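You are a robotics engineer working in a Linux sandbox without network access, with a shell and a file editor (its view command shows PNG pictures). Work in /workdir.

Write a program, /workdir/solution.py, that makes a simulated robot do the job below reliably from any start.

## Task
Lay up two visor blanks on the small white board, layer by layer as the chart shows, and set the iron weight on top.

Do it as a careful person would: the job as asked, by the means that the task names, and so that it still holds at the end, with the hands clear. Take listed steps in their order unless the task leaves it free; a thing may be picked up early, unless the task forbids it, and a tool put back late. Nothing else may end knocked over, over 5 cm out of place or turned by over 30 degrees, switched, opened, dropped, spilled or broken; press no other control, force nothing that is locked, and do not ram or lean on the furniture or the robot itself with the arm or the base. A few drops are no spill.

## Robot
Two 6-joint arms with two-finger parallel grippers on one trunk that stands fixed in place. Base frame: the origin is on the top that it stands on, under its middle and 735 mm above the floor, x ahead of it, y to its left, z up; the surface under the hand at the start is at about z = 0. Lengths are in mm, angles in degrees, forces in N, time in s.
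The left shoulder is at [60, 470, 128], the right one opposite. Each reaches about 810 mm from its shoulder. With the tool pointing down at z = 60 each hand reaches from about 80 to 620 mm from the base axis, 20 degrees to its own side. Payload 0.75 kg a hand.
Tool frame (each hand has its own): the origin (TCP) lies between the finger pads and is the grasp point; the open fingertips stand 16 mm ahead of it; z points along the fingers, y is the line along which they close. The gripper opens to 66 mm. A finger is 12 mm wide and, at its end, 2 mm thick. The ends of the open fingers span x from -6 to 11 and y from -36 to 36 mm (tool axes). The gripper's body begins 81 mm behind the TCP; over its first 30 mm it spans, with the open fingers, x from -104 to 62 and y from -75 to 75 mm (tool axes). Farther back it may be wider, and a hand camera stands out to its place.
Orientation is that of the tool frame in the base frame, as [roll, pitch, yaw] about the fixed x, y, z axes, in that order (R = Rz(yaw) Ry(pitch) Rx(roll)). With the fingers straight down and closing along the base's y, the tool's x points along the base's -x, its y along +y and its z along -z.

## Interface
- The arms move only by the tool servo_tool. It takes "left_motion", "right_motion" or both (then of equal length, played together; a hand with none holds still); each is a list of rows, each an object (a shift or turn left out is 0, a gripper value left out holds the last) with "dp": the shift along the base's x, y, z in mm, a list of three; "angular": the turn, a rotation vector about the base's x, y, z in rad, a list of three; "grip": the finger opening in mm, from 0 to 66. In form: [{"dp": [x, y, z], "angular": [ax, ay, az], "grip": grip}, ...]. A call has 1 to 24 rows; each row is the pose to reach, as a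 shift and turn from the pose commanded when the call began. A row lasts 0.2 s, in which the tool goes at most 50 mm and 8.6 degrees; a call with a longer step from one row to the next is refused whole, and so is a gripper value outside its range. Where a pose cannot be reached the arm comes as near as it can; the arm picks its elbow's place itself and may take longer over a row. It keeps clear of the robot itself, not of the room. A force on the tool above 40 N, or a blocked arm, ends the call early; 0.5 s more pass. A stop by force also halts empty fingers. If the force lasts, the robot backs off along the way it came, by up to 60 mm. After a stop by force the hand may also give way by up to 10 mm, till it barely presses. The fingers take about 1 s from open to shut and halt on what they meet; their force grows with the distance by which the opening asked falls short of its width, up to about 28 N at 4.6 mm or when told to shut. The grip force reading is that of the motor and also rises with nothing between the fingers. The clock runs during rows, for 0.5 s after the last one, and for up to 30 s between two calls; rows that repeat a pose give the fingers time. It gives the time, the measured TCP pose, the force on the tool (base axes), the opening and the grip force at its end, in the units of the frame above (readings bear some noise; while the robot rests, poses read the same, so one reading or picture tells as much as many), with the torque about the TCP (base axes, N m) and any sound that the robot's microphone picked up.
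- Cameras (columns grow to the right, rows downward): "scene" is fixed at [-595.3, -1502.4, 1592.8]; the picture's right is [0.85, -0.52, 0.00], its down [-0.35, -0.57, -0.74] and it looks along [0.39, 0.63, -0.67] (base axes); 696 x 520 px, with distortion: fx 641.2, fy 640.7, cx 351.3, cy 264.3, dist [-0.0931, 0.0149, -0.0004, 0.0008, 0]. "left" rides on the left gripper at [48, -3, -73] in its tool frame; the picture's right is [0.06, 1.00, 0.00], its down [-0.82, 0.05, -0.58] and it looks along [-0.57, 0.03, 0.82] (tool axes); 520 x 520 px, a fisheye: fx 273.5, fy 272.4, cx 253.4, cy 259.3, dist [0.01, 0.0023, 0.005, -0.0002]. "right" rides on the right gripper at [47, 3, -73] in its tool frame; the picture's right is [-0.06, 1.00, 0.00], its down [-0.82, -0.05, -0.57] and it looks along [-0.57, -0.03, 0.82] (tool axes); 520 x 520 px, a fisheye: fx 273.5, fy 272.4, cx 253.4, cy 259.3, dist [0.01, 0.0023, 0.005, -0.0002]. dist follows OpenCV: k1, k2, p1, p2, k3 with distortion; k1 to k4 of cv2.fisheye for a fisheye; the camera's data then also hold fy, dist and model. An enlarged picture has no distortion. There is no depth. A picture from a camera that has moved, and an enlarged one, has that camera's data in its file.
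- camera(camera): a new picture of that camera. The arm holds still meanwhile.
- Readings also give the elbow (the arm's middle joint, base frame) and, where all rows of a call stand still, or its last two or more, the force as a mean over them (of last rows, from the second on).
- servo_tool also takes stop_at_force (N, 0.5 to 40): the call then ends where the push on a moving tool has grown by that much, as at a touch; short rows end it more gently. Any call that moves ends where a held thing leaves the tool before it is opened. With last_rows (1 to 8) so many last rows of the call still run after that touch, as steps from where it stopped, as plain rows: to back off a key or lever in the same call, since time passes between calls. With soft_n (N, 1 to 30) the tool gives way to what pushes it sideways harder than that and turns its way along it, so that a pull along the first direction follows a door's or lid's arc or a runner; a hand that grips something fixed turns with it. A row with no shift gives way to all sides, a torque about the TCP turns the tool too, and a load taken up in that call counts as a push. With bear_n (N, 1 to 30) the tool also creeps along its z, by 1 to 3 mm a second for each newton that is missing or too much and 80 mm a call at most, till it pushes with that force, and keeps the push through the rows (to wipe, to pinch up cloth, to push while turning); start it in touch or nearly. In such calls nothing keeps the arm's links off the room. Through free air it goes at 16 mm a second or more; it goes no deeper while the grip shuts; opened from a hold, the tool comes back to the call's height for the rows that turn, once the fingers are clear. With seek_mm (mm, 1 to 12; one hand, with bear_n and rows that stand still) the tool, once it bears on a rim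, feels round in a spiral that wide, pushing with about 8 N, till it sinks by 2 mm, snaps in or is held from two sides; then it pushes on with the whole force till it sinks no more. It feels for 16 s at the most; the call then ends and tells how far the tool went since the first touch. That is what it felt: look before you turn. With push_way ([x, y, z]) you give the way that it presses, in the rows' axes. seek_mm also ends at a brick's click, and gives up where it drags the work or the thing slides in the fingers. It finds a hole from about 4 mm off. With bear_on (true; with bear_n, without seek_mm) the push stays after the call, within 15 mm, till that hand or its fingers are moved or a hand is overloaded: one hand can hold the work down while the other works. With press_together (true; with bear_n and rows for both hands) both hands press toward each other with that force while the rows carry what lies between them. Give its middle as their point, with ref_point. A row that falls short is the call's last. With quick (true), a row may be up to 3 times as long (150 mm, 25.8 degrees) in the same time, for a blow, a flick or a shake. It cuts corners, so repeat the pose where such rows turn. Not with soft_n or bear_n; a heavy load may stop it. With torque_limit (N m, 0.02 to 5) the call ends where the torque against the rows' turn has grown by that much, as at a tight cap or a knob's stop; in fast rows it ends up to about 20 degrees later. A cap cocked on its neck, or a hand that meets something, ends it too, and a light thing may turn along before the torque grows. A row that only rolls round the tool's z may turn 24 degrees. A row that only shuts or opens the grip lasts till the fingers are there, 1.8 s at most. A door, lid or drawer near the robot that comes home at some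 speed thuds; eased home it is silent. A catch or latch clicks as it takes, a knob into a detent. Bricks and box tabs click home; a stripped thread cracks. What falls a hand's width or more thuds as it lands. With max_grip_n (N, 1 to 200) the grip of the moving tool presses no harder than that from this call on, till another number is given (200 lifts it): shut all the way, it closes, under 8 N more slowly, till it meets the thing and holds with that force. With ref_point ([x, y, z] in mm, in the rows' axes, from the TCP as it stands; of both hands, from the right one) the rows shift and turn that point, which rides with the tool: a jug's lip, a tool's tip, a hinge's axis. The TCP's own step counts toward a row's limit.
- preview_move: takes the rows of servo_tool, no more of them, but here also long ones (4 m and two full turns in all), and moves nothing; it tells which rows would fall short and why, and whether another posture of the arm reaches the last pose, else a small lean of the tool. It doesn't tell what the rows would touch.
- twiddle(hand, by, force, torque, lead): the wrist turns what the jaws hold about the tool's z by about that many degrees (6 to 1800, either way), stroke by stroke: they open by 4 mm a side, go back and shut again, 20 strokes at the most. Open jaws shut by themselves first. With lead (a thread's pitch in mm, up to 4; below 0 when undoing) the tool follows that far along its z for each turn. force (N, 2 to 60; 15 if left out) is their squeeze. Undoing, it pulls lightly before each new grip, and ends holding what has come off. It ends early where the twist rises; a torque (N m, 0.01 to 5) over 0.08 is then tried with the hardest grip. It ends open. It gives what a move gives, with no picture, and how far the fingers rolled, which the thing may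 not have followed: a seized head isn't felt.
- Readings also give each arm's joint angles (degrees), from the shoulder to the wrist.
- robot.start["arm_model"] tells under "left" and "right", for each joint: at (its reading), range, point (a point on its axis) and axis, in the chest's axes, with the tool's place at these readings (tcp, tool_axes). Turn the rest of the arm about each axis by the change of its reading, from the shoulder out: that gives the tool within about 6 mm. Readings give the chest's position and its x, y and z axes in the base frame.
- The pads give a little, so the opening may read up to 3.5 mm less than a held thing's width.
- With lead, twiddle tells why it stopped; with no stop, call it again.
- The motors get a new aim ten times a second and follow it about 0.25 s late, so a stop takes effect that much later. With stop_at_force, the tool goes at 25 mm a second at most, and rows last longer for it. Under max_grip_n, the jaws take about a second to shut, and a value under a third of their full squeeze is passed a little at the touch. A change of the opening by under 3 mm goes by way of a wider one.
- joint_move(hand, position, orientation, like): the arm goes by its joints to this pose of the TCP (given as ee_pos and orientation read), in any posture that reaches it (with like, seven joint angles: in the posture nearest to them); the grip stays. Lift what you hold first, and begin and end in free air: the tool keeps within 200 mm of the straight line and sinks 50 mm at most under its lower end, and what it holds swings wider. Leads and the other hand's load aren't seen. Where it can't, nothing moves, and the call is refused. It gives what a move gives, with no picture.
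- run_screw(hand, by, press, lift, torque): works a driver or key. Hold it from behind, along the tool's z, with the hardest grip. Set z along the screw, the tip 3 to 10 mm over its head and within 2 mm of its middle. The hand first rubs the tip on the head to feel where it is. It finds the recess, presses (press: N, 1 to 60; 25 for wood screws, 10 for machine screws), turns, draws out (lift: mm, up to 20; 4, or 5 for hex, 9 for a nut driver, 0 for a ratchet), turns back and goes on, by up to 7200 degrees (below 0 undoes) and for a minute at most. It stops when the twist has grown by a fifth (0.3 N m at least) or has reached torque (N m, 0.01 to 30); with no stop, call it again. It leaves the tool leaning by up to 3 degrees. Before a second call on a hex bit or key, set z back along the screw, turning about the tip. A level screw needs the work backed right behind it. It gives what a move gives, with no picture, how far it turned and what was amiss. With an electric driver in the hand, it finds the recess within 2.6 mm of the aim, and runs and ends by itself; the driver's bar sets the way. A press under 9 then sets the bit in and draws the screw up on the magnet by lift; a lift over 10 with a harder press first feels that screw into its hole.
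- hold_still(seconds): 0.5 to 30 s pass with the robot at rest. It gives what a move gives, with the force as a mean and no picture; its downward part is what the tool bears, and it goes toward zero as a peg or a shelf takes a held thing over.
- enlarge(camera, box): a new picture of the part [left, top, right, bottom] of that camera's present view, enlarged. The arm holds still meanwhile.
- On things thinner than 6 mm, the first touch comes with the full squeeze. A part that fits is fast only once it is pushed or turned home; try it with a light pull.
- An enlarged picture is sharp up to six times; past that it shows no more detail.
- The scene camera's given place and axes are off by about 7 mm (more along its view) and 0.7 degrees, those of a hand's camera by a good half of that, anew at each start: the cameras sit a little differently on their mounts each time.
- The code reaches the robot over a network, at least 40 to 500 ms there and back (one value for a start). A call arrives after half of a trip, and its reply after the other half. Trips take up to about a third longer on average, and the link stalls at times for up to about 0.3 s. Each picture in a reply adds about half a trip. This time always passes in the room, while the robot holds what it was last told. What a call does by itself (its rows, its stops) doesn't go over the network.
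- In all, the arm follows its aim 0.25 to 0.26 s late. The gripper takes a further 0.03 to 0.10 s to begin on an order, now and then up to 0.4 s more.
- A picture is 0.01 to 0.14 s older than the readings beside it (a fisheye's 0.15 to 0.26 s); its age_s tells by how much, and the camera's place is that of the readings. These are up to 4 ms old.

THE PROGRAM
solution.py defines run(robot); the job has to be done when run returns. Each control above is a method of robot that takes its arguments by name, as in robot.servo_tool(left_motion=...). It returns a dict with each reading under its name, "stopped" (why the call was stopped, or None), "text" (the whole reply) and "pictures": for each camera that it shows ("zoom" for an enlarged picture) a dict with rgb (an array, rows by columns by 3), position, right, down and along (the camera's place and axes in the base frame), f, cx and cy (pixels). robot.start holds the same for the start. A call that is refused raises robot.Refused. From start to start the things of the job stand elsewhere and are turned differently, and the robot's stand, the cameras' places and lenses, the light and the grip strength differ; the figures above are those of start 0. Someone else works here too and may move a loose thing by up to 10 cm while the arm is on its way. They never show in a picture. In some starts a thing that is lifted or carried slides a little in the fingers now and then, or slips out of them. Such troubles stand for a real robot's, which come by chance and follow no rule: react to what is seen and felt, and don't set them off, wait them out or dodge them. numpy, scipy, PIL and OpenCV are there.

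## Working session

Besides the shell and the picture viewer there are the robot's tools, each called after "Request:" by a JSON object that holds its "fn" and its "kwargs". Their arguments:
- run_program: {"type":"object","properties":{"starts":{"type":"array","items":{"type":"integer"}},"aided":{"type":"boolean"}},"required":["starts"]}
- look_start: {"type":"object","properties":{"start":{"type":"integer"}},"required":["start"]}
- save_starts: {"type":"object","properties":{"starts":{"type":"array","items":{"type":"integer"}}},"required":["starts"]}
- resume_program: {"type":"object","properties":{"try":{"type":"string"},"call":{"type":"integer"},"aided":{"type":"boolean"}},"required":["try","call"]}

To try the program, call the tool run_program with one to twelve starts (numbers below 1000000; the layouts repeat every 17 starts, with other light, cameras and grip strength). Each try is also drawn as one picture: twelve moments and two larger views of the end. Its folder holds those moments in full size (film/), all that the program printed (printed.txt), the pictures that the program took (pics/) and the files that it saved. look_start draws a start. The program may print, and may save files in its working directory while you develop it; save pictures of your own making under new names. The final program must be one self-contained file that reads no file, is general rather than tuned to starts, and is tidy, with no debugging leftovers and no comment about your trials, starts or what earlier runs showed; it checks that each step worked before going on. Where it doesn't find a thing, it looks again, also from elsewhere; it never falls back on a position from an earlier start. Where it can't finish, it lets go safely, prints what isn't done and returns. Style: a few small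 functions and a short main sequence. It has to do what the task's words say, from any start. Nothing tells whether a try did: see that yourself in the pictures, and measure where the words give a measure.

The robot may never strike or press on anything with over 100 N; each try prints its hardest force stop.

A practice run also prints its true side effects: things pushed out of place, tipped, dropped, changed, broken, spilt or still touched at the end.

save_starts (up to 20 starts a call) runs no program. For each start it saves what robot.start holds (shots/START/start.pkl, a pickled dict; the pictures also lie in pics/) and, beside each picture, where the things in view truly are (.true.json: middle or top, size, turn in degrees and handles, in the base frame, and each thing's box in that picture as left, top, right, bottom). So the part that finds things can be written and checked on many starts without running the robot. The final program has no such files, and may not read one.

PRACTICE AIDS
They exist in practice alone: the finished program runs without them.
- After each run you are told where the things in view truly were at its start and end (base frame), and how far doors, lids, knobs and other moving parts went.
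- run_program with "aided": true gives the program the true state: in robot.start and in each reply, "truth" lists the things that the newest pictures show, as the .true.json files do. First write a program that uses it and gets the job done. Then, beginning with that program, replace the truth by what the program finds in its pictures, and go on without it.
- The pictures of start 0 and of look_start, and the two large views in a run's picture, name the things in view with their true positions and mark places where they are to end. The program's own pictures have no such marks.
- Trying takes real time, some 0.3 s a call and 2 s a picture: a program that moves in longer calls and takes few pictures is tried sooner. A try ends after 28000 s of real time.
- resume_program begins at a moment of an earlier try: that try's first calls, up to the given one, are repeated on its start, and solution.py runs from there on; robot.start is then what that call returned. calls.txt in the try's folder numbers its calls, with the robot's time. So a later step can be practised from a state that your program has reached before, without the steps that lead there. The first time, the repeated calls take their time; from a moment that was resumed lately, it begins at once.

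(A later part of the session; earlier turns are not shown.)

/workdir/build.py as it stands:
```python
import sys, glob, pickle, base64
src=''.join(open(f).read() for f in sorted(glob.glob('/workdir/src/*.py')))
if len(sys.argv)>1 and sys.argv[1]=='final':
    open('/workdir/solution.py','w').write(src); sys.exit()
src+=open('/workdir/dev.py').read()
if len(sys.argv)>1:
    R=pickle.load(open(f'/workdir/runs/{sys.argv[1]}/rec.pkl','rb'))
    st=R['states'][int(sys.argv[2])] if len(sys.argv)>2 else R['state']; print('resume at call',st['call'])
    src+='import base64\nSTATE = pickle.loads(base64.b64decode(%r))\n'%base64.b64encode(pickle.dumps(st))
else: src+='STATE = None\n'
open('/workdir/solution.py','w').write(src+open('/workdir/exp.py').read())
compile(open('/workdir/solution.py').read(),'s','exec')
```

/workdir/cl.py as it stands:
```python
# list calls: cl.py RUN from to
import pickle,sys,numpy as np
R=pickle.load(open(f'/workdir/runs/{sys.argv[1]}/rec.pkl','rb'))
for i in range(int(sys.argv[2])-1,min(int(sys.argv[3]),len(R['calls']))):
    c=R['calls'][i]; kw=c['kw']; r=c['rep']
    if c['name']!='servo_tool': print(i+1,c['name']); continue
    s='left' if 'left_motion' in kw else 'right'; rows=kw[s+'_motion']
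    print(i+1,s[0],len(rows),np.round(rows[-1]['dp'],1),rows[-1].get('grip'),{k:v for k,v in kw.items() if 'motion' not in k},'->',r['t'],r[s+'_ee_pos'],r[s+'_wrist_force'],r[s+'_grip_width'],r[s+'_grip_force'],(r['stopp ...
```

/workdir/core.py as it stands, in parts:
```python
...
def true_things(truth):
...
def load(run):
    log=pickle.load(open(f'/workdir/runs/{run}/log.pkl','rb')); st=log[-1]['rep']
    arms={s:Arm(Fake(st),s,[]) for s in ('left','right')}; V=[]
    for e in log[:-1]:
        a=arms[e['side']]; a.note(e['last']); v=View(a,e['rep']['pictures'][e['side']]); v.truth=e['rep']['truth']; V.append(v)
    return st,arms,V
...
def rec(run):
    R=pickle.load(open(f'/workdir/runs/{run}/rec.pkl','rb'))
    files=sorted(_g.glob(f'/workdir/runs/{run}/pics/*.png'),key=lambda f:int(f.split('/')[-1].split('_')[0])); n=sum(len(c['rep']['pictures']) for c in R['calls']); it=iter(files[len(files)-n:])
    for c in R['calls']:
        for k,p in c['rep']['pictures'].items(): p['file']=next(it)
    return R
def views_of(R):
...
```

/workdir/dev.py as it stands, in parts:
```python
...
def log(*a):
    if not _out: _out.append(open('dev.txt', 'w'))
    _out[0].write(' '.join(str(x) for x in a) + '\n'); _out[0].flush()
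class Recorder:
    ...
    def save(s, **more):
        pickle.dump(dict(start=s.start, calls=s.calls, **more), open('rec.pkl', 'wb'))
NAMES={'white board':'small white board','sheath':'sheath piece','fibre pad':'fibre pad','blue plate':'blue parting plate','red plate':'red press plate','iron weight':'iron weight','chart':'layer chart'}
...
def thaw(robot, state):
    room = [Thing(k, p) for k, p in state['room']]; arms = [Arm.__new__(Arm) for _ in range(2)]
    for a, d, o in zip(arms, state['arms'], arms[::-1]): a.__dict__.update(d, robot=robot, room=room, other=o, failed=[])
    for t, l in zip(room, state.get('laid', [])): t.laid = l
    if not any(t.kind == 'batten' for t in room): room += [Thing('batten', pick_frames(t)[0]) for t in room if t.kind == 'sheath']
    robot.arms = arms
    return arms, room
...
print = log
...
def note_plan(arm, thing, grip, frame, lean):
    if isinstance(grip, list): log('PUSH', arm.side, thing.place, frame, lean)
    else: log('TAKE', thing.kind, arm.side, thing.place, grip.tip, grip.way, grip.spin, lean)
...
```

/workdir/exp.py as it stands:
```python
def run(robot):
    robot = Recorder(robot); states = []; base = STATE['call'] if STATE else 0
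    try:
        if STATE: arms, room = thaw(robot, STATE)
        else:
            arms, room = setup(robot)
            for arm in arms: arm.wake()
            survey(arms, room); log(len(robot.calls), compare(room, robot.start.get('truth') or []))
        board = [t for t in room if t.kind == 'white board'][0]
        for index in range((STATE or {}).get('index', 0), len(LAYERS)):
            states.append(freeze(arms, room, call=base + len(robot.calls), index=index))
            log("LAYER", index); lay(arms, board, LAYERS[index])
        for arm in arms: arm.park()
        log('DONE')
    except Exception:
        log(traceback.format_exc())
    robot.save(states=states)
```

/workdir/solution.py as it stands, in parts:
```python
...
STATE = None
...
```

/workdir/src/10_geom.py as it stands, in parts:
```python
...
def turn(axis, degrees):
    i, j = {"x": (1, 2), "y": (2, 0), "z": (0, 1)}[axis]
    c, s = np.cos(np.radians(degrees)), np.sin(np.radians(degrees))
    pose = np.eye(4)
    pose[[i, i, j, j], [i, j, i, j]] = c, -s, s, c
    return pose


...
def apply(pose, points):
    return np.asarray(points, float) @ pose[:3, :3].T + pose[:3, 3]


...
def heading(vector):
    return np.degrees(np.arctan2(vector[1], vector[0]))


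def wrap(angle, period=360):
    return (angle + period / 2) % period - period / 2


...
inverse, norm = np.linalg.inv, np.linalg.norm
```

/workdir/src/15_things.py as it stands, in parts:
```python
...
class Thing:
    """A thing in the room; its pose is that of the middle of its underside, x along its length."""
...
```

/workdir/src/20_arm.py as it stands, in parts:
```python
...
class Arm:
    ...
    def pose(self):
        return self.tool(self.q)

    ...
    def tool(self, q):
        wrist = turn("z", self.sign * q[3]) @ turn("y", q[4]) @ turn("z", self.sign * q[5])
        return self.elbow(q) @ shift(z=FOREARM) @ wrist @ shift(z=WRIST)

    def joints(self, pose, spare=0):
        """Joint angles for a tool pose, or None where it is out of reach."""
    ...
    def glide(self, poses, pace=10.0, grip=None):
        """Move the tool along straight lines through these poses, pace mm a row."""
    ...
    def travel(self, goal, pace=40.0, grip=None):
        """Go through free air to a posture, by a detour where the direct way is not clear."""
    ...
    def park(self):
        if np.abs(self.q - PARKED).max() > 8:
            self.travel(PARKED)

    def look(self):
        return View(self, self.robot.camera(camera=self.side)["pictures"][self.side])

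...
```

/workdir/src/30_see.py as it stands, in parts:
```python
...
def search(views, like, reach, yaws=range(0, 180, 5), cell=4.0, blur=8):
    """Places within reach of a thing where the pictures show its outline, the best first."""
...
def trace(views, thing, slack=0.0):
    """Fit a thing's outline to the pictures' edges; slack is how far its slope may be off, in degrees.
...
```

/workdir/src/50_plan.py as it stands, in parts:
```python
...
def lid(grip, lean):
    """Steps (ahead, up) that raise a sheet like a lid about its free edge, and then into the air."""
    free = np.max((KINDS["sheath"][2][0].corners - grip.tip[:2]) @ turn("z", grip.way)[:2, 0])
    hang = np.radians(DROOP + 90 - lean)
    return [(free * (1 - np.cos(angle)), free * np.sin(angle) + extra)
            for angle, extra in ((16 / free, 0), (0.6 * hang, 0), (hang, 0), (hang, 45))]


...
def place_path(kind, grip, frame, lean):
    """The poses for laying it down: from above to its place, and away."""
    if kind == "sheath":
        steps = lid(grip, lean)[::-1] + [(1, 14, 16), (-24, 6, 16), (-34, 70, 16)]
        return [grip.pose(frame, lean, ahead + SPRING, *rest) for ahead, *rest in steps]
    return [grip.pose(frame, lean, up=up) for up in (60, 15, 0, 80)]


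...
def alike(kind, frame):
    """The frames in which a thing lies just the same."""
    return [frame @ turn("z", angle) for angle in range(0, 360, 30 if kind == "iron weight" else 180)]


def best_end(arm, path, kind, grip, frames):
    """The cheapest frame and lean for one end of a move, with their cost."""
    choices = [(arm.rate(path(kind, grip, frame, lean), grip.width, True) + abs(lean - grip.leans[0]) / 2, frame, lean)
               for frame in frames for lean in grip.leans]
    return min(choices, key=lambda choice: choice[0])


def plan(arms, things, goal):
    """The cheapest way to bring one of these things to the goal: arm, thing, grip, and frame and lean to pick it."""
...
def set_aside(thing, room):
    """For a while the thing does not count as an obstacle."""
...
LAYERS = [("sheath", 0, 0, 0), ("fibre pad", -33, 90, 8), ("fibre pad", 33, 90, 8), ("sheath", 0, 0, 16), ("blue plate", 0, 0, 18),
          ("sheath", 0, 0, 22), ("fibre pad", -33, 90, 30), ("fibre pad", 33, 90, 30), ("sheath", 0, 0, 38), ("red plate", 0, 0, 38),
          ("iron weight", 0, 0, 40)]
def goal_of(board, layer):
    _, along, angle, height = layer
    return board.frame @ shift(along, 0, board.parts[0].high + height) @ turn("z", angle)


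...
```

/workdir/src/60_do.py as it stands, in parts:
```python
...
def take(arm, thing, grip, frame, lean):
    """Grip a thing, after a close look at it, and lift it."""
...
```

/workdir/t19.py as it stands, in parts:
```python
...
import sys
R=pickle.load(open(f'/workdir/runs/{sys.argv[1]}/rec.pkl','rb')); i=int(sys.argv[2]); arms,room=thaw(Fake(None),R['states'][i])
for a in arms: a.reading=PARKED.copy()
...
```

View /workdir/view/m.png

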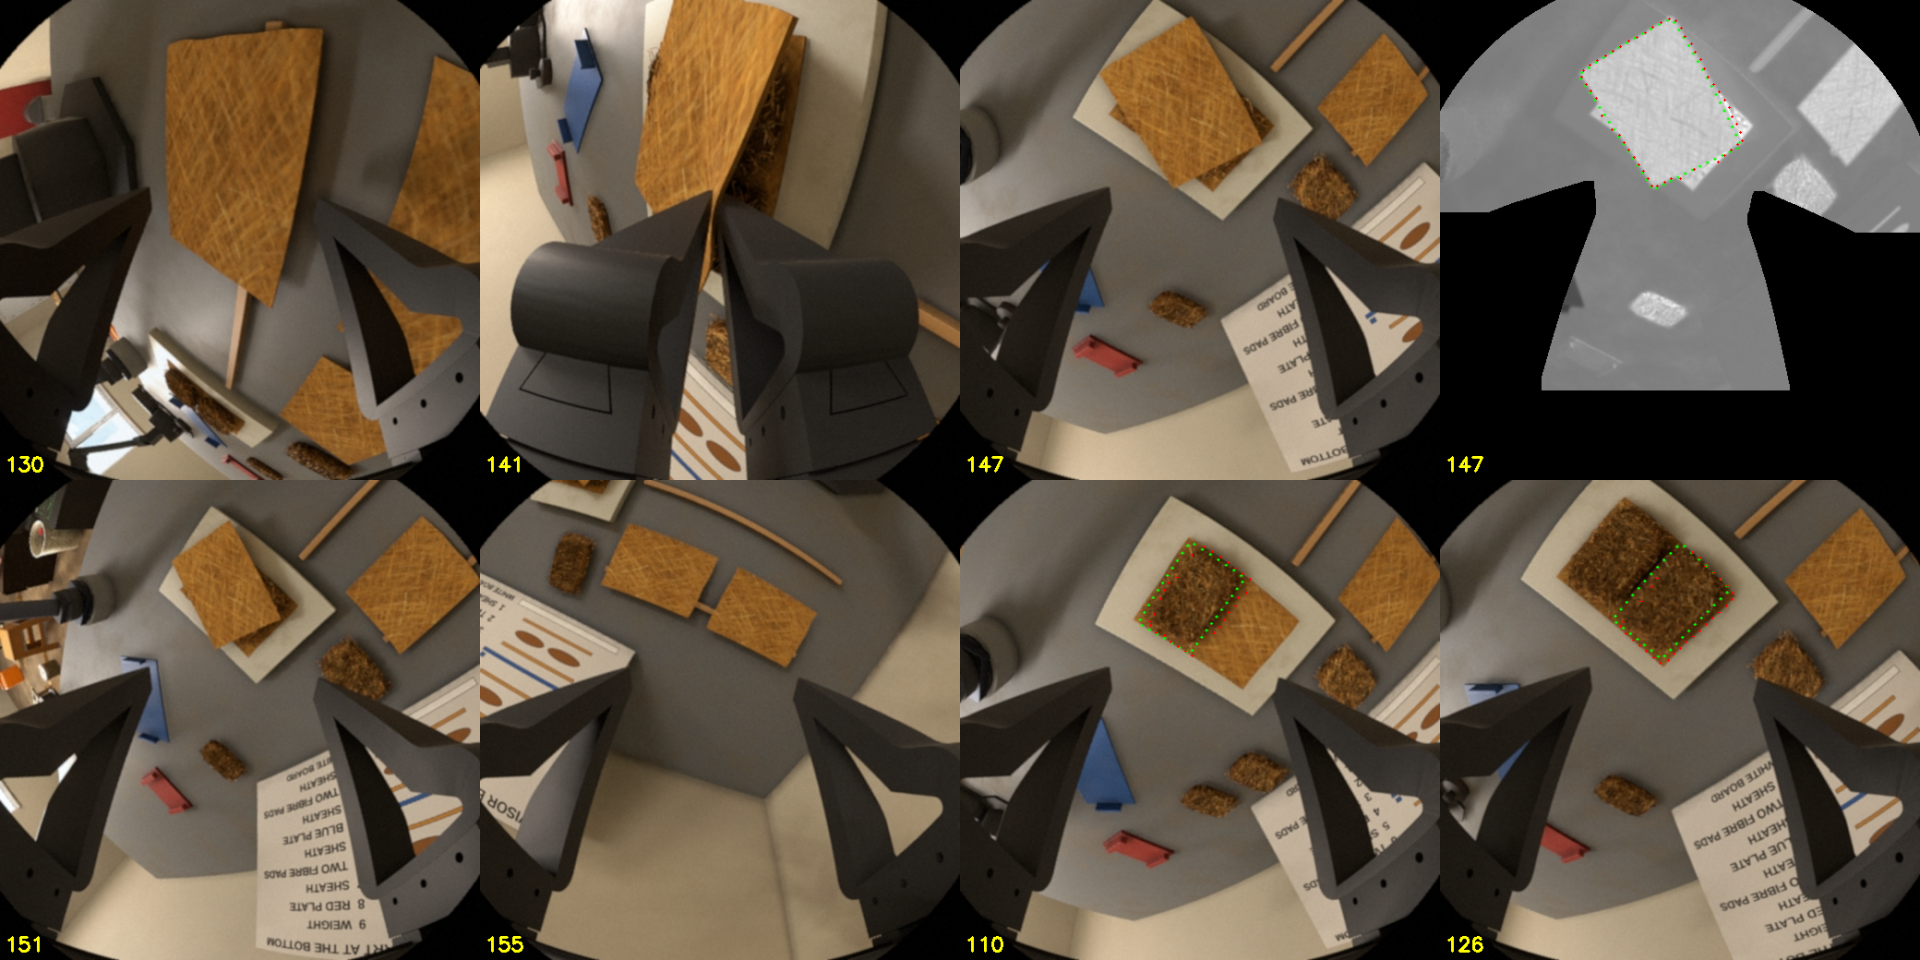

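```bash
cd /workdir; cat > t26.py <<'EOF'
# sheet placements: pose at the near picture and at the end, against the true board
exec(open('/workdir/core.py').read())
import sys,re
def cases(run):
    R=rec(run); arms,room,V=views_of(R); S=R['states']
    if not S: return
    for a,d in zip(arms,S[0]['arms']): a.offset,a.mount=d['offset'],d['mount']
    V={v.call:v for v in V}; TB=[t for t in true_things(R['start']['truth']) if t.kind=='white board'][0]
    layer=None
    for l in open(f'/workdir/runs/{run}/dev.txt'):
        w=l.split()
        if not w: continue
        if w[0]=='LAYER': layer=int(w[1])
        elif w[0]=='TAKE': take=l.strip(); still=None
        elif w[0]=='PUSH': still=None
        elif w[0]=='still': still=int(w[1])
        elif w[0]=='fit' and still and w[2]!='white':
            board=Thing('white board',[p for kk,p in S[layer]['room'] if kk=='white board'][0]); tb=Thing('white board',min(alike('white board',TB.pose),key=lambda p:norm(p[:3,0]-board.pose[:3,0])))
            yield dict(run=run,layer=layer,take=take,near=V[still],over=V[min(c for c in V if c>=int(w[1]))],board=board,tb=tb,R=R,room=S[layer]['room']); still=None
def rel(goal,t):
    d=inverse(goal)@t.pose; return np.r_[d[:2,3],wrap(heading(d[:,0]),180)]
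if __name__=='__main__':
  for p in sys.argv[1:]:
    for d in sorted(_g.glob(f'/workdir/runs/{p}*')):
      for c in cases(d.split('/')[-1]):
        if LAYERS[c['layer']][0]!='sheath': continue
        tg=goal_of(c['tb'],LAYERS[c['layer']]); v=c['near']
        tip=apply(v.tool,[3,0,16])
        if apply(inverse(tg),tip)[1]<0: tg=tg@turn('z',180)
        g=min(alike('sheath',goal_of(c['board'],LAYERS[c['layer']])),key=lambda p:norm(p[:3,0]-tg[:3,0]))
        pick=lambda v:min([u for u in true_things(v.truth) if u.kind=='sheath'],key=lambda u:norm((u.place-tg[:3,3]-[0,0,4])*[1,1,6]))
        b2,sb,_=trace([v],c['board'])
        m=re.search(r'(left|right).*\((.*), 2\) (\S+) (\S+) (\S+)',c['take'])
        print(c['run'][4:],c['layer'],m.group(1)[0],'%8s'%m.group(2),m.group(3),m.group(4),m.group(5),'tip',apply(inverse(g),tip).round(),'near',rel(tg,pick(v)).round(),'end',rel(tg,pick(c['over'])).round(),'goalerr',rel(tg,Thing('sheath',g)).round(),'boardfit',(inverse(g)[:2,:2]@(b2.place-c['board'].place)[:2]).round(),round(b2.yaw-c['board'].yaw),'%.2f'%sb)
EOF
python3 t26.py 026 028
```

```text
start13 0 l  -62, 42 -45 45 45 tip [-60.  41.  19.] near [-1.  7.  5.] end [5. 2. 5.] goalerr [-4. -1.  0.] boardfit [-1.  2.] 0 1.00
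start13 3 l  -62, 42 -35 55 45 tip [-60.  41.  18.] near [-5.  2.  1.] end [ 2. -2.  0.] goalerr [-4. -1.  0.] boardfit [-7.  2.] 0 0.71
start13 5 l  -62, 42 -45 45 38 tip [-61.  42.  18.] near [2. 6. 5.] end [7. 1. 4.] goalerr [-4. -1.  0.] boardfit [41. 18.] 2 0.42
start13 8 l  -62, 42 -45 45 38 tip [-60.  42.  17.] near [6. 1. 2.] end [ 9. -2.  2.] goalerr [-2. -1. -0.] boardfit [-6.  1.] 0 0.57
start4 0 l    0, 41 -90 0 45 tip [-0. 39. 17.] near [-5.  5. -5.] end [-4.  2. -6.] goalerr [-4.  1.  0.] boardfit [1. 5.] 1 0.91
start4 3 l    0, 41 -90 0 45 tip [ 2. 39. 15.] near [2. 4. 0.] end [1. 1. 0.] goalerr [-4.  1.  0.] boardfit [1. 4.] 1 0.83
start4 5 l    0, 41 -90 0 38 tip [ 1. 39. 16.] near [-5.  4. -5.] end [-7. -1. -7.] goalerr [-4.  1.  0.] boardfit [23.  7.] -12 0.34
start4 8 l  -62, 42 -35 235 45 tip [-60.  40.  18.] near [-5.  2.  2.] end [ 0. -2. -0.] goalerr [-4.  1.  0.] boardfit [  2. -10.] 3 0.33
start7 0 l    0, 41 -90 0 45 tip [-1. 39. 17.] near [ 2.  0. -2.] end [ 3. -9. -0.] goalerr [-3.  2.  0.] boardfit [ 0. -1.] 0 1.00
start7 3 l    0, 41 -90 0 38 tip [-1. 39. 19.] near [ 1.  3. -0.] end [ 1. -4. -1.] goalerr [-3.  2.  0.] boardfit [-8.  7.] 7 0.52
start7 5 l    0, 41 -90 0 38 tip [-0. 39. 16.] near [-0. -0.  1.] end [ 0. -6.  1.] goalerr [-3.  2.  0.] boardfit [9. 6.] 0 0.43
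start7 8 l    0, 41 -90 0 38 tip [-0. 39. 17.] near [-1.  3. -1.] end [-1. -1. -2.] goalerr [-3.  2.  0.] boardfit [ -1. -16.] -2 0.58
start8 0 l    0, 41 -90 180 45 tip [-0. 36. 18.] near [0. 2. 1.] end [ 2. -2. -0.] goalerr [ 0.  3. -0.] boardfit [-1.  3.] 0 0.91
start8 3 l    0, 41 -90 180 45 tip [-2. 38. 19.] near [-2.  3. -1.] end [ 1. -0. -3.] goalerr [ 0.  3. -0.] boardfit [ 6. 11.] -5 0.55
start8 5 l    0, 41 -90 180 38 tip [-1. 38. 19.] near [-0.  1.  1.] end [-1. -7.  1.] goalerr [ 0.  3. -0.] boardfit [-8. -2.] 0 0.43
start8 8 l  -62, 42 -35 55 45 tip [-60.  41.  17.] near [1. 2. 2.] end [ 5. -2.  1.] goalerr [-0. -3. -0.] boardfit [-1.  5.] 4 0.39
start17 0 l  -62, 42 -35 55 45 tip [-60.  44.  18.] near [-1.  7.  4.] end [6. 1. 5.] goalerr [ 0. -5. -0.] boardfit [-1.  1.] 0 1.00
start17 3 l  -62, 42 -35 55 38 tip [-62.  42.  18.] near [-1.  2.  3.] end [ 6. -2.  3.] goalerr [ 0. -5. -0.] boardfit [-32.   2.] 0 0.69
start17 5 l  -62, 42 -45 45 38 tip [-59.  43.  18.] near [4. 4. 5.] end [ 8. -2.  4.] goalerr [ 0. -5. -0.] boardfit [25.  6.] 1 0.41
start17 8 l  -62, 42 -45 45 38 tip [-60.  41.  18.] near [2. 1. 2.] end [ 6. -1.  2.] goalerr [ 0. -5. -0.] boardfit [1. 0.] 0 0.44
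start19 0 l  -62, 42 -45 45 45 tip [-59.  43.  18.] near [-2.  7.  3.] end [-1.  5.  5.] goalerr [-0. -1.  0.] boardfit [61. -2.] -1 0.48
start19 3 l  -62, 42 -45 45 38 tip [-60.  42.  18.] near [2. 5. 5.] end [5. 0. 4.] goalerr [-0. -1.  0.] boardfit [-25.   8.] 9 0.20
start19 5 l  -62, 42 -45 45 38 tip [-60.  41.  18.] near [1. 2. 1.] end [ 9. -4.  3.] goalerr [-0. -1.  0.] boardfit [-21.  17.] 1 0.23
start19 8 l  -62, 42 -25 65 45 tip [-59.  43.  18.] near [-3.  5.  2.] end [1. 3. 2.] goalerr [-0. -1.  0.] boardfit [ 7. -5.] -4 0.39
start21 0 l    0, 41 -90 0 45 tip [ 1. 38. 16.] near [1. 3. 0.] end [ 1. -2. -1.] goalerr [0. 2. 0.] boardfit [11. -1.] 0 0.83
start21 3 l    0, 41 -90 0 38 tip [ 1. 38. 20.] near [-13.   5. -22.] end [-14.   2. -22.] goalerr [0. 2. 0.] boardfit [-20.  17.] 13 0.47
start21 3 l  -62, 42 -35 235 45 tip [-60.  40.  17.] near [-15.   3. -22.] end [5. 6. 3.] goalerr [0. 2. 0.] boardfit [7. 3.] 2 0.28
start21 5 l    0, 41 -90 0 38 tip [ 1. 38. 17.] near [ 1.  1. -1.] end [-1. -5. -3.] goalerr [0. 2. 0.] boardfit [1. 9.] -10 0.36
start22 0 l   62, 42 -135 -45 38 tip [62. 40. 19.] near [ 3.  3. -6.] end [-0.  1. -5.] goalerr [-3. -4. -1.] boardfit [2. 2.] -1 0.59
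start9 0 l  -62, 42 -35 55 45 tip [-60.  43.  15.] near [9. 8. 6.] end [15.  4.  6.] goalerr [-2. -0.  0.] boardfit [-1.  1.] 0 0.97
start9 3 l  -62, 42 -35 55 38 tip [-62.  42.  16.] near [ 1. -2.  1.] end [ 8. -7. -0.] goalerr [-2. -0.  0.] boardfit [-3.  1.] 0 0.65
start9 5 l   62, 42 -155 -65 38 tip [60. 39. 20.] near [-0.  6. -8.] end [-6.  4. -5.] goalerr [2. 0. 0.] boardfit [-11. -19.] -8 0.59
start9 8 l   62, 42 -155 -65 38 tip [60. 39. 19.] near [-0.  3. -6.] end [-5.  1. -4.] goalerr [2. 0. 0.] boardfit [3. 2.] 1 0.23
```

```bash
cd /workdir; cat > t27.py <<'EOF'
exec(open('/workdir/t26.py').read().split("if __name__")[0])
for p in sys.argv[1:]:
    for d in sorted(_g.glob(f'/workdir/runs/{p}*')):
      for c in cases(d.split('/')[-1]):
        k=LAYERS[c['layer']][0]
        if k in('sheath','fibre pad'): continue
        tg=goal_of(c['tb'],LAYERS[c['layer']]); v=c['near']; g=goal_of(c['board'],LAYERS[c['layer']])
        pick=lambda v:min([u for u in true_things(v.truth) if u.kind==k],key=lambda u:norm((u.place-tg[:3,3]-[0,0,4])*[1,1,6]))
        b2,sb,_=trace([v],c['board']); T=(inverse(g)@v.tool)
        print(c['run'][4:],k[:4],v.arm.side[0],'toolx',T[:3,0].round(1),'z',T[:3,2].round(1),'near',rel(tg,pick(v)).round(),'end',rel(tg,pick(c['over'])).round(),'goalerr',rel(tg,Thing('sheath',g)).round(),'boardfit',(inverse(g)[:2,:2]@(b2.place-c['board'].place)[:2]).round(),round(b2.yaw-c['board'].yaw),'%.2f'%sb, v.call)
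EOF
python3 t27.py 026 028
```

```text
start13 blue r toolx [0. 1. 0.] z [-0.  0. -1.] near [ 0.  4. -1.] end [ 2.  1. -1.] goalerr [4. 1. 0.] boardfit [-0. -1.] 0 0.96 178
start13 red  r toolx [ 0. -1.  0.] z [ 0. -0. -1.] near [1. 4. 0.] end [1. 2. 0.] goalerr [ 2.  1. -0.] boardfit [ 1. -1.] 0 0.60 320
start13 iron r toolx [-1.   0.  -0.2] z [ 0.2  0.  -1. ] near [-2.  2. 30.] end [ 1. -3. 30.] goalerr [ 2.  1. -0.] boardfit [22. -1.] 0 0.84 392
start4 blue l toolx [ 0. -1.  0.] z [ 0. -0. -1.] near [-1.  2.  1.] end [-1.  2.  0.] goalerr [-4.  1.  0.] boardfit [ 2. -0.] 0 0.84 168
start4 red  r toolx [-0.  -0.8 -0.6] z [-0.   0.6 -0.8] near [-6. -0.  1.] end [-7. -1.  0.] goalerr [-4.  1.  0.] boardfit [11. 17.] -11 0.21 277
start7 blue r toolx [-0.  1.  0.] z [-0.  0. -1.] near [0. 1. 0.] end [ 1.  1. -1.] goalerr [ 3. -2.  0.] boardfit [-0. -0.] 0 0.92 177
start7 red  r toolx [-0. -1. -0.] z [-0.  0. -1.] near [-1. -2.  0.] end [-1. -1.  0.] goalerr [ 3. -2.  0.] boardfit [-1.  0.] 0 0.75 286
start7 iron r toolx [-0.5 -0.9 -0. ] z [-0.  0. -1.] near [ -1.  -1. -70.] end [  0.  -2. -70.] goalerr [ 3. -2.  0.] boardfit [-0.  1.] 0 0.57 302
start8 blue l toolx [-0. -1. -0.] z [ 0.  0. -1.] near [-0.  1.  0.] end [1. 1. 0.] goalerr [ 0.  3. -0.] boardfit [-0.  1.] 0 0.96 157
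start8 red  r toolx [0. 1. 0.] z [-0.  0. -1.] near [-3.  2.  0.] end [-3.  2.  0.] goalerr [ 0.  3. -0.] boardfit [ 4. -1.] 0 0.67 261
start8 iron r toolx [0.8 0.5 0.3] z [ 0.3  0.2 -0.9] near [-0.  0. -5.] end [ 0. -2. -5.] goalerr [ 0.  3. -0.] boardfit [1. 0.] 0 0.77 295
start17 blue r toolx [ 0. -1.  0.] z [-0. -0. -1.] near [-2.  3.  0.] end [1. 3. 0.] goalerr [-0.  5. -0.] boardfit [-1.  0.] 0 0.86 177
start17 red  r toolx [-0.  1.  0.] z [ 0.  0. -1.] near [-2.  3.  1.] end [-5.  2.  0.] goalerr [-0.  5. -0.] boardfit [ 2. -0.] 0 0.68 301
start17 iron r toolx [0.5 0.9 0.2] z [ 0.1  0.1 -1. ] near [ -1.   0. -78.] end [ -2.  -5. -78.] goalerr [-0.  5. -0.] boardfit [ 1. -0.] 0 0.62 321
start19 blue r toolx [ 0. -1.  0.] z [-0. -0. -1.] near [ 0. -2.  0.] end [-1. -2.  0.] goalerr [0. 1. 0.] boardfit [1. 1.] 0 0.96 187
start19 red  r toolx [-0.  1.  0.] z [-0.  0. -1.] near [-2. -2.  0.] end [-2. -3.  0.] goalerr [0. 1. 0.] boardfit [0. 1.] 0 0.71 298
start19 iron r toolx [-1.  -0.  -0.2] z [ 0.2  0.  -1. ] near [ 3. -1. 24.] end [  1. -12.  24.] goalerr [0. 1. 0.] boardfit [56.  1.] 0 0.44 313
start21 blue l toolx [-0.  1.  0.] z [-0.  0. -1.] near [-0.  2.  0.] end [-3.  1.  0.] goalerr [0. 2. 0.] boardfit [ 0. -1.] 0 0.89 231
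start9 blue r toolx [ 0.  1. -0.] z [-0. -0. -1.] near [ 4. -0.  0.] end [-2. -1.  0.] goalerr [2. 0. 0.] boardfit [ 2. -1.] 0 0.84 192
start9 red  r toolx [ 0. -1. -0.] z [-0.  0. -1.] near [-2. -1. -0.] end [-3. -1. -0.] goalerr [2. 0. 0.] boardfit [13.  0.] 0 0.62 305
start9 iron r toolx [-1. -0. -0.] z [ 0. -0. -1.] near [  1.   1. -44.] end [ -2.   5. -44.] goalerr [2. 0. 0.] boardfit [ 3. -0.] 0 0.80 321
```

```bash
cd /workdir; cat > t28.py <<'EOF'
# end state of the stack against the true board
exec(open('/workdir/core.py').read())
import sys
for p in sys.argv[1:]:
  for d in sorted(_g.glob(f'/workdir/runs/{p}*')):
    R=pickle.load(open(d+'/rec.pkl','rb')); cams=[(i+1,c) for i,c in enumerate(R['calls']) if c['name']=='camera']
    print(d)
    for i,c in cams[-3:]:
        T=true_things(c['rep']['truth']); B=[t for t in T if t.kind=='white board']
        if not B: continue
        B=B[0]; out=[]
        raw={tuple(np.round(t['centre'][:2])):t for t in c['rep']['truth']}
        for t in sorted(c['rep']['truth'],key=lambda t:t['centre'][2]):
            o=apply(inverse(B.frame),t['centre'])
            if norm(o[:2])<70 and 'board' not in t['name']: out.append('%s %s'%(t['name'][:2],o.round().astype(int).tolist())+(' t%s'%t['tilt'] if t.get('tilt') else ''))
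        print(' ',i,' '.join(out))
EOF
python3 t28.py 026_start7 026_start8 026_start13 028_start17 028_start19 028_start9; python3 cl.py 028_start19 311 322; ls runs/028_start19
```

```text
/workdir/runs/026_start7
  295 sh [-3, 9, 17] fi [35, 0, 24] fi [-32, 4, 24] sh [-1, 3, 32] sh [3, 6, 38] bl [1, 1, 44] t1 fi [34, 1, 45] fi [-33, -2, 45] sh [1, 1, 54] re [-1, -1, 67]
  302 sh [-3, 9, 17] fi [35, 0, 23] fi [-32, 4, 23] sh [-1, 3, 31] sh [3, 6, 37] fi [34, 1, 43] bl [1, 1, 43] t1 fi [-33, -2, 44] sh [1, 1, 52] re [0, -1, 66] t2 ir [-1, -1, 85] t2
  311 sh [-3, 9, 17] fi [-32, 4, 21] fi [35, 0, 22] sh [-1, 3, 26] sh [4, 5, 32] fi [35, 1, 37] fi [-32, -4, 37] bl [1, 1, 38] t1 sh [1, 0, 42] re [-2, -3, 55] t2 ir [0, -2, 75] t2
/workdir/runs/026_start8
  285 sh [-2, 2, 17] fi [32, -3, 24] fi [-32, 0, 24] sh [0, 0, 31] sh [1, 7, 38] bl [0, -1, 43] fi [-32, -5, 45] sh [4, -2, 53] re [3, -2, 67]
  295 sh [-2, 2, 17] fi [32, -3, 24] fi [-32, 0, 24] sh [0, 0, 31] sh [1, 7, 37] bl [0, -1, 43] fi [-32, -5, 44] sh [4, -2, 53] re [3, -2, 67] ir [0, 0, 86] t1
  305 sh [-2, 2, 17] fi [32, -3, 21] fi [-32, 0, 21] sh [0, 0, 26] sh [1, 7, 32] fi [-32, -4, 37] bl [0, -1, 38] t1 sh [4, -2, 42] re [2, -1, 55] t2 ir [0, 2, 75] t2
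/workdir/runs/026_start13
  385 sh [-5, -1, 17] fi [36, 0, 24] fi [-32, 2, 24] sh [-2, 2, 32] sh [-13, 5, 38] bl [2, 1, 44] fi [24, 8, 45] fi [-42, 7, 45] sh [-8, 2, 54] re [1, 2, 67] t1
  392 sh [-5, -1, 17] fi [36, 0, 24] fi [-32, 2, 24] sh [-2, 2, 32] sh [-13, 5, 38] bl [2, 1, 44] fi [24, 8, 45] fi [-42, 7, 45] sh [-8, 2, 54] re [1, 2, 67] t1 ir [-2, 2, 97]
  398 sh [-5, -1, 17] fi [-32, 2, 21] fi [36, 0, 22] sh [-2, 2, 26] sh [-12, 4, 32] fi [24, 7, 37] fi [-42, 6, 37] bl [2, 0, 38] t2 sh [-8, -1, 42] re [2, -2, 55] t6 ir [1, -3, 75] t6
/workdir/runs/028_start17
  311 sh [5, 1, 17] fi [34, -3, 23] fi [-32, -2, 23] sh [6, -2, 31] sh [7, -2, 37] bl [-1, -3, 43] fi [-32, 2, 44] sh [6, 0, 53] re [5, -2, 67]
  321 sh [5, 1, 17] fi [34, -3, 23] fi [-32, -2, 23] sh [6, -2, 31] sh [7, -2, 37] bl [-1, -3, 43] fi [-32, 2, 44] sh [6, 0, 53] re [5, -2, 67] ir [1, 0, 93] t1
  326 sh [5, 1, 17] fi [34, -3, 21] fi [-32, -2, 22] sh [6, -2, 26] sh [8, -1, 32] fi [-32, 3, 37] bl [0, -1, 38] t3 sh [6, 2, 42] re [4, 2, 55] t5 ir [2, 5, 75] t5
/workdir/runs/028_start19
  313 sh [-1, 4, 17] fi [-35, -1, 23] fi [34, -3, 24] sh [6, 0, 31] sh [0, -2, 38] bl [-14, 4, 43] fi [-30, -8, 45] fi [38, -7, 45] sh [0, 3, 53] re [2, 3, 67] t3 ir [-3, 1, 97]
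  317 sh [-1, 4, 17] fi [-35, -1, 23] fi [34, -3, 24] sh [6, 0, 31] sh [0, -2, 38] bl [-14, 4, 43] fi [-30, -8, 45] fi [38, -7, 45] sh [0, 3, 53] re [2, 3, 67] t3
  326 sh [-1, 4, 17] fi [-35, -1, 22] fi [34, -2, 22] sh [5, 1, 26] sh [0, 0, 33] fi [-30, -5, 38] fi [37, -4, 38] bl [-14, 6, 38] t5 sh [0, 7, 41] re [2, 10, 55] t12 ir [-1, 12, 74] t12
/workdir/runs/028_start9
  314 sh [-1, -7, 17] fi [33, -3, 24] fi [-34, 1, 24] sh [-10, 8, 32] sh [-8, 5, 38] bl [-3, -1, 44] fi [30, 0, 45] fi [-35, 1, 45] sh [-6, 2, 54] re [-4, -1, 67] t1
  321 sh [-1, -7, 17] fi [33, -3, 24] fi [-34, 1, 24] sh [-10, 8, 32] sh [-8, 5, 38] bl [-3, -1, 44] fi [30, 0, 45] fi [-35, 1, 45] sh [-6, 2, 54] re [-4, -1, 67] t1 ir [-1, 1, 96]
  327 sh [-1, -7, 17] fi [-34, 1, 21] fi [33, -3, 22] sh [-10, 8, 26] sh [-8, 5, 32] fi [29, 1, 37] fi [-35, 1, 37] bl [-3, 1, 38] t2 sh [-7, 4, 42] re [-5, 2, 55] t4 ir [-3, 5, 75] t4
311 r 20 [ 58.2 380.9  23. ] None {} -> 818.8 [273.9, 36.3, 141.7] [-7.7, -16.5, -10.1] 21.6 27.8 
312 r 5 [  0.2   4.6 -30.2] None {} -> 820.7 [274.9, 42.8, 114.6] [1.8, 2.7, -0.9] 21.6 28.6 
313 camera
314 r 7 [ 0.6 -4.1 61.1] None {} -> 823.7 [276.2, 39.9, 151.8] [-1.9, -4.4, -10.1] 21.6 27.8 
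315 r 24 [   4.3 -510.3  137.2] None {} -> 829.5 [285.4, -467.7, 317.8] [7.1, 1.3, 0.9] 21.6 29.0 
316 l 22 [   7.7 -449.8 -151.5] 66.0 {} -> 835.1 [288.0, 24.7, 165.0] [-6.2, 14.3, -4.6] 66.0 0.0 
317 camera
318 l 22 [ -7.7 449.8 151.5] None {} -> 841.2 [284.3, 470.9, 320.9] [6.2, 0.0, 6.4] 66.0 0.1 
319 r 24 [  75.7  401.3 -104.7] None {} -> 847.0 [355.3, -73.0, 206.6] [-8.3, -11.2, -9.7] 21.6 27.9 
320 r 8 [-80.9 108.5 -63.5] None {} -> 849.7 [275.2, 36.8, 141.8] [-4.8, -11.0, -6.6] 21.6 27.8 
321 r 5 [ -1.3   1.9 -17.1] None {} -> 851.7 [273.9, 39.9, 109.1] [6.6, 14.3, -2.5] 21.6 28.9 
322 r 4 [  1.6   1.2 -12.6] None {} -> 853.4 [274.7, 41.4, 97.3] [7.2, 16.0, -1.1] 21.6 28.4 
calls.txt
dev.txt
film
film.png
pics
printed.txt
rec.pkl
solution.py
```

```bash
cd /workdir; cat > t29.py <<'EOF'
# the stack in each picture against the true board: t29.py RUN from to
exec(open('/workdir/core.py').read())
import sys
R=pickle.load(open(f'/workdir/runs/{sys.argv[1]}/rec.pkl','rb')); B=[t for t in true_things(R['start']['truth']) if t.kind=='white board'][0]
for i,c in enumerate(R['calls']):
    if c['name']=='camera' and int(sys.argv[2])<=i+1<=int(sys.argv[3]):
        out=[]
        for t in sorted(c['rep']['truth'],key=lambda t:t['centre'][2]):
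            o=apply(inverse(B.frame),t['centre'])
            if norm(o[:2])<70 and 'board' not in t['name']: out.append('%s %s'%(t['name'][:2],o.round().astype(int).tolist()))
        print(' ',i+1,' '.join(out).replace(', ',','))
EOF
python3 t29.py 028_start19 185 300; grep -A22 "LAYER 5" runs/028_start19/dev.txt | cut -c1-150;  python3 t29.py 026_start13 175 320;
```

```text
  187 sh [-1,4,17] fi [-35,-1,25] fi [34,-3,25] sh [5,0,34] bl [0,2,59]
  192 sh [-1,4,17] fi [-35,-1,24] fi [34,-3,24] sh [5,0,33] bl [1,2,45]
  196 sh [-1,4,17] fi [-35,-1,24] fi [34,-3,24] sh [5,0,33] bl [1,2,45]
  208 sh [-1,4,17] fi [-35,-1,24] fi [34,-3,24] sh [5,0,33] sh [0,3,41] bl [1,2,45]
  218 sh [-1,4,17] fi [-35,-1,24] fi [34,-3,24] sh [5,0,33] sh [9,-4,40] bl [1,2,45]
  226 sh [-1,4,17] fi [-35,-1,24] fi [34,-3,25] sh [5,1,33] sh [-11,-1,39] bl [-20,5,45]
  230 sh [-1,4,17] fi [-35,-1,24] fi [34,-3,25] sh [5,1,33] sh [-11,-1,39] bl [-20,5,45]
  236 sh [-1,4,17] fi [-35,-1,24] fi [34,-3,25] sh [5,1,33] sh [-11,-1,39] bl [-20,5,45] fi [33,-1,71]
  242 sh [-1,4,17] fi [-35,-1,24] fi [34,-3,24] sh [6,1,33] sh [-3,0,39] bl [-14,5,45] fi [36,0,48]
  246 sh [-1,4,17] fi [-35,-1,24] fi [34,-3,24] sh [6,1,33] sh [-3,0,39] bl [-14,5,45] fi [36,0,48]
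  256 sh [-1,4,17] fi [-35,-1,24] fi [34,-3,24] sh [6,1,33] sh [-3,0,39] bl [-14,5,45] fi [36,0,48] fi [-32,-6,68]
  261 sh [-1,4,17] fi [-35,-1,24] fi [34,-3,24] sh [6,1,33] sh [-3,0,39] bl [-14,5,45] fi [-32,-6,47] fi [36,0,48]
  265 sh [-1,4,17] fi [-35,-1,24] fi [34,-3,24] sh [6,1,33] sh [-3,0,39] bl [-14,5,45] fi [-32,-6,47] fi [36,0,48]
  279 sh [-1,4,17] fi [-35,-1,24] fi [34,-3,24] sh [6,1,33] sh [0,-1,39] bl [-14,4,45] fi [-30,-7,47] fi [37,-6,47] sh [-4,6,59]
  288 sh [-1,4,17] fi [-35,-1,24] fi [34,-3,24] sh [6,1,33] sh [0,-1,39] bl [-14,4,45] fi [-30,-7,47] fi [38,-7,47] sh [1,3,56]
  292 sh [-1,4,17] fi [-35,-1,24] fi [34,-3,24] sh [6,1,33] sh [0,-1,39] bl [-14,4,45] fi [-30,-7,47] fi [38,-7,47] sh [1,3,56]
  298 sh [-1,4,17] fi [-35,-1,24] fi [34,-3,24] sh [6,1,33] sh [0,-1,39] bl [-14,4,45] fi [-30,-7,47] fi [38,-7,47] sh [1,3,56] re [2,2,82]
LAYER 5
TAKE sheath left [393.8 414.3   6.8] (-62, 42, 2) -45 45 38
   fit 196 sheath 0.94 moved [ 1.8 -0.6] 0.4 err sheath [0.1 0.9 1.4] 0.1
   under 199 tip [430.6 471.8   8.6] w 21.6 [12.5, 1.4, -4.2] 0.1 
   shut 202 tip [427.4 470.1  20.1] w 1.6 [4.6, 1.8, -4.3] 28.3 
   up 204 tip [380.  421.9 185. ] w 1.6 [-2.1, -0.9, -6.1] 28.4 
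   still 208 white board 18 31
   set 213 tip [315.3 100.6  56.1] w 1.6 [-1.8, -0.2, 2.1] 28.1 
   fit 218 sheath 1.00 moved [ 9.9 -4.8] 2.7 err sheath [-2.2 -0.6 -0.7] -0.1
   SEEN [-9.9  4.8  0. ] 2.7 TRUE off goal [-9.3  2.6  0.8] yaw 2.8 tilt 0.9
PUSH right [268.8  30.2  38. ] 66.0 [-0.   9.9  0. ]
   behind 222 tip [273.2 -59.4  38.1] w 66.0 [0.8, 1.5, 4.4] 0.1 
   pushed 223 tip [275.4 -46.8  39. ] w 66.0 [6.6, 12.3, -0.8] 0.0 
   fit 226 sheath 0.95 moved [-9.4  4.1] 0.7 err sheath [-1.3 -1.3 -0.3] 0.3
   SEEN [ 9.6  1.1 -0. ] 3.3 TRUE off goal [10.9 -0.1  0.3] yaw 3.0 tilt 2.2
LAYER 6
TAKE fibre pad right [430. -80.   0.] (0, 0, 3.0) 0 0 20
   fit 230 fibre pad 0.94 moved [-0.1 -0.6] -5.9 err fibre  [-0.5 -0.8 -0. ] -0.5
   down 231 tip [429.4 -79.6   3.5] w 66.0 [-2.6, -2.7, 6.2] 0.0 
   shut 232 tip [428.7 -79.4   2.8] w 16.4 [-1.7, -2.2, 2.8] 4.0 
   up 233 tip [429.6 -81.6  78.8] w 5.6 [-0.6, 0.4, -5.1] 11.8 
   still 236 white board 23 23
   set 238 tip [273.8   7.4  47.9] w 4.8 [0.7, 4.2, 3.4] 10.2 
  178 sh [-5,-1,17] fi [36,0,25] fi [-32,2,25] sh [-2,2,35] bl [0,4,56]
  187 sh [-5,-1,17] fi [36,0,24] fi [-32,2,24] sh [-2,2,33] bl [2,1,45]
  191 sh [-5,-1,17] fi [36,0,24] fi [-32,2,24] sh [-2,2,33] bl [2,1,45]
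  204 sh [-5,-1,17] fi [36,0,24] fi [-32,2,24] sh [-2,2,33] sh [-1,-7,42] bl [2,1,45]
  209 sh [-5,-1,17] fi [36,0,24] fi [-32,2,24] sh [-2,2,33] bl [2,1,45]
  222 sh [-5,-1,17] fi [36,0,24] fi [-32,2,24] sh [-2,2,33] sh [-7,-2,39] bl [2,1,45]
  227 sh [-5,-1,17] fi [36,0,24] fi [-32,2,24] sh [-2,2,33] sh [-7,-2,39] bl [2,1,45]
  236 sh [-5,-1,17] fi [36,0,24] fi [-32,2,24] sh [-2,2,33] sh [-7,-2,39] bl [2,1,45] fi [-32,1,70]
  242 sh [-5,-1,17] fi [36,0,24] fi [-32,2,24] sh [-2,2,33] sh [-7,-2,39] bl [2,1,45]
  252 sh [-5,-1,17] fi [36,0,24] fi [-32,2,24] sh [-2,2,33] sh [-5,-1,39] bl [2,1,45] fi [-34,1,47]
  255 sh [-5,-1,17] fi [36,0,24] fi [-32,2,24] sh [-2,2,33] sh [-5,-1,39] bl [2,1,45] fi [-34,1,47]
  259 sh [-5,-1,17] fi [36,0,24] fi [-32,2,24] sh [-2,2,33] sh [-5,-1,39] bl [2,1,45] fi [-34,1,47]
  266 sh [-5,-1,17] fi [36,0,24] fi [-32,2,24] sh [-2,2,33] sh [-5,-1,39] bl [2,1,45] fi [-34,1,47] fi [34,4,73]
  274 sh [-5,-1,17] fi [36,0,24] fi [-32,2,24] sh [-2,2,33] sh [-4,-1,39] bl [2,1,45] fi [32,2,47] fi [-34,1,47]
  278 sh [-5,-1,17] fi [36,0,24] fi [-32,2,24] sh [-2,2,33] sh [-4,-1,39] bl [2,1,45] fi [32,2,47] fi [-34,1,47]
  298 sh [-5,-1,17] fi [36,0,24] fi [-32,2,24] sh [-3,3,33] sh [-13,5,39] bl [2,1,45] fi [23,8,47] fi [-42,7,47] sh [-5,-1,58]
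  307 sh [-5,-1,17] fi [36,0,24] fi [-32,2,24] sh [-3,3,33] sh [-13,5,39] bl [2,1,45] fi [23,8,47] fi [-42,7,47] sh [-9,2,56]
  312 sh [-5,-1,17] fi [36,0,24] fi [-32,2,24] sh [-3,3,33] sh [-13,5,39] bl [2,1,45] fi [23,8,47] fi [-42,7,47] sh [-9,2,56]
  320 sh [-5,-1,17] fi [36,0,24] fi [-32,2,24] sh [-3,3,33] sh [-13,5,39] bl [2,1,45] fi [23,8,47] fi [-42,7,47] sh [-9,2,56] re [1,4,84]
```

```bash
cd /workdir; cat > t30.py <<'EOF'
# how far the pads move when they are covered (along and across the fingers' way)
exec(open('/workdir/t26.py').read().split("if __name__")[0])
for p in sys.argv[1:]:
    for d in sorted(_g.glob(f'/workdir/runs/{p}*')):
      for c in cases(d.split('/')[-1]):
        if c['layer'] not in (3,8): continue
        m=re.search(r'(left|right).*\((.*), 2\) (\S+) (\S+) (\S+)',c['take']); R=c['R']; g=goal_of(c['tb'],LAYERS[c['layer']])
        w=c['near'].tool[:2,2]; w=w/norm(w); A=np.array([w,[-w[1],w[0]]])
        def pads(truth): return [np.array(t['centre']) for t in truth if 'fibre' in t['name'] and abs(t['centre'][2]-g[2,3]+8)<7 and norm(t['centre'][:2]-g[:2,3])<70]
        before=[]
        for cc in R['calls'][:c['near'].call-1][::-1]:
            if cc['name']=='camera' and len(pads(cc['rep']['truth']))==2: before=pads(cc['rep']['truth']); break
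        def moved(v): return [(A@min((p-b for p in pads(v.truth)),key=norm)[:2]).round().tolist() for b in before] if len(pads(v.truth))==2 else '?'
        print(c['run'][4:],c['layer'],m.group(1)[0],'%8s'%m.group(2),m.group(3),m.group(4),m.group(5),moved(c['near']),moved(c['over']))
EOF
python3 t30.py 026 028; python3 build.py 028_start19 8
```

```text
start13 3 l  -62, 42 -35 55 45 [[0.0, 0.0], [0.0, 0.0]] [[0.0, 0.0], [1.0, -0.0]]
start13 8 l  -62, 42 -45 45 38 [[10.0, 2.0], [10.0, 1.0]] [[10.0, 2.0], [10.0, 1.0]]
start4 3 l    0, 41 -90 0 45 [[-0.0, 1.0], [1.0, 0.0]] [[1.0, 1.0], [1.0, 0.0]]
start4 8 l  -62, 42 -35 235 45 [[-1.0, -1.0], [-1.0, 0.0]] [[1.0, -1.0], [-1.0, -1.0]]
start7 3 l    0, 41 -90 0 38 [[1.0, -0.0], [1.0, -0.0]] [[1.0, -0.0], [1.0, -0.0]]
start7 8 l    0, 41 -90 0 38 [[-0.0, -1.0], [0.0, 0.0]] [[1.0, -0.0], [1.0, 1.0]]
start8 3 l    0, 41 -90 180 45 [[0.0, 0.0], [1.0, 0.0]] [[0.0, 0.0], [1.0, 0.0]]
start8 8 l  -62, 42 -35 55 45 [[0.0, 0.0], [-1.0, -1.0]] [[0.0, 0.0], [1.0, -1.0]]
start17 3 l  -62, 42 -35 55 38 [[0.0, 0.0], [0.0, 0.0]] [[0.0, 0.0], [-0.0, -1.0]]
start17 8 l  -62, 42 -45 45 38 [[0.0, 0.0], [-0.0, -1.0]] [[1.0, -0.0], [-0.0, -1.0]]
start19 3 l  -62, 42 -45 45 38 [[0.0, 0.0], [5.0, -2.0]] [[0.0, 0.0], [5.0, -2.0]]
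start19 8 l  -62, 42 -25 65 45 [[2.0, -0.0], [3.0, -5.0]] [[2.0, -0.0], [5.0, -6.0]]
start21 3 l    0, 41 -90 0 38 [[0.0, 0.0], [1.0, 0.0]] [[1.0, -1.0], [1.0, 0.0]]
start21 3 l  -62, 42 -35 235 45 [[-1.0, 1.0], [-1.0, 1.0]] [[1.0, 1.0], [0.0, 0.0]]
start9 3 l  -62, 42 -35 55 38 [[0.0, 0.0], [-2.0, 1.0]] [[0.0, 0.0], [-1.0, -1.0]]
start9 8 l   62, 42 -155 -65 38 [[0.0, 0.0], [-1.0, -0.0]] [[0.0, 0.0], [-0.0, 1.0]]
resume at call 261
```

```bash
cd /workdir; cat > exp.py <<'EOF'
def corners(arm, goal):
    arm.look(); T = arm.robot.truth
    u = min((t for t in T if t['name'] == NAMES['sheath'] and t['centre'][2] > 24), key=lambda t: norm(t['centre'] - apply(arm.pose, [0, 0, 60])))
    P = [apply(inverse(goal), t['centre']).round().tolist() for t in T if 'fibre' in t['name'] and t['centre'][2] > 15]
    log('tip', apply(inverse(goal) @ arm.pose, [3, 0, 16]).round(), apply(inverse(goal), u['own_corners']).round().tolist(), P)
def run(robot):
    robot = Recorder(robot); arms, room = thaw(robot, STATE)
    try:
        board = [t for t in room if t.kind == 'white board'][0]; layer = LAYERS[STATE['index']]
        for arm in arms: arm.park()
        goal = goal_of(board, layer)
        arm, thing, grip, frame, lean = plan(arms, [t for t in room if t.kind == 'sheath' and not t.laid], goal); note_plan(arm, thing, grip, frame, lean)
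        with set_aside(thing, room):
            take(arm, thing, grip, frame, lean)
            cost, frame, lean = best_end(arm, place_path, thing.kind, grip, alike('sheath', goal)); log(lean, lid(grip, lean))
            path = place_path('sheath', grip, frame, lean)
            arm.travel(arm.joints(path[0]), 30); corners(arm, frame)
            for a, b in zip(path[:3], path[1:4]):
                for f in ((1,) if a is path[0] else (1/3, 2/3, 1)):
                    p = a.copy(); p[:3, 3] += f * (b - a)[:3, 3]; arm.glide([p], 7); corners(arm, frame)
            arm.load = arm.load[:0]
            arm.glide([path[4]], 1.5, grip=16); corners(arm, frame)
            arm.glide([path[5]], 3); corners(arm, frame)
    except Exception:
        log(traceback.format_exc())
    robot.save()
EOF
python3 build.py 028_start19 3
```

```text
resume at call 138
```

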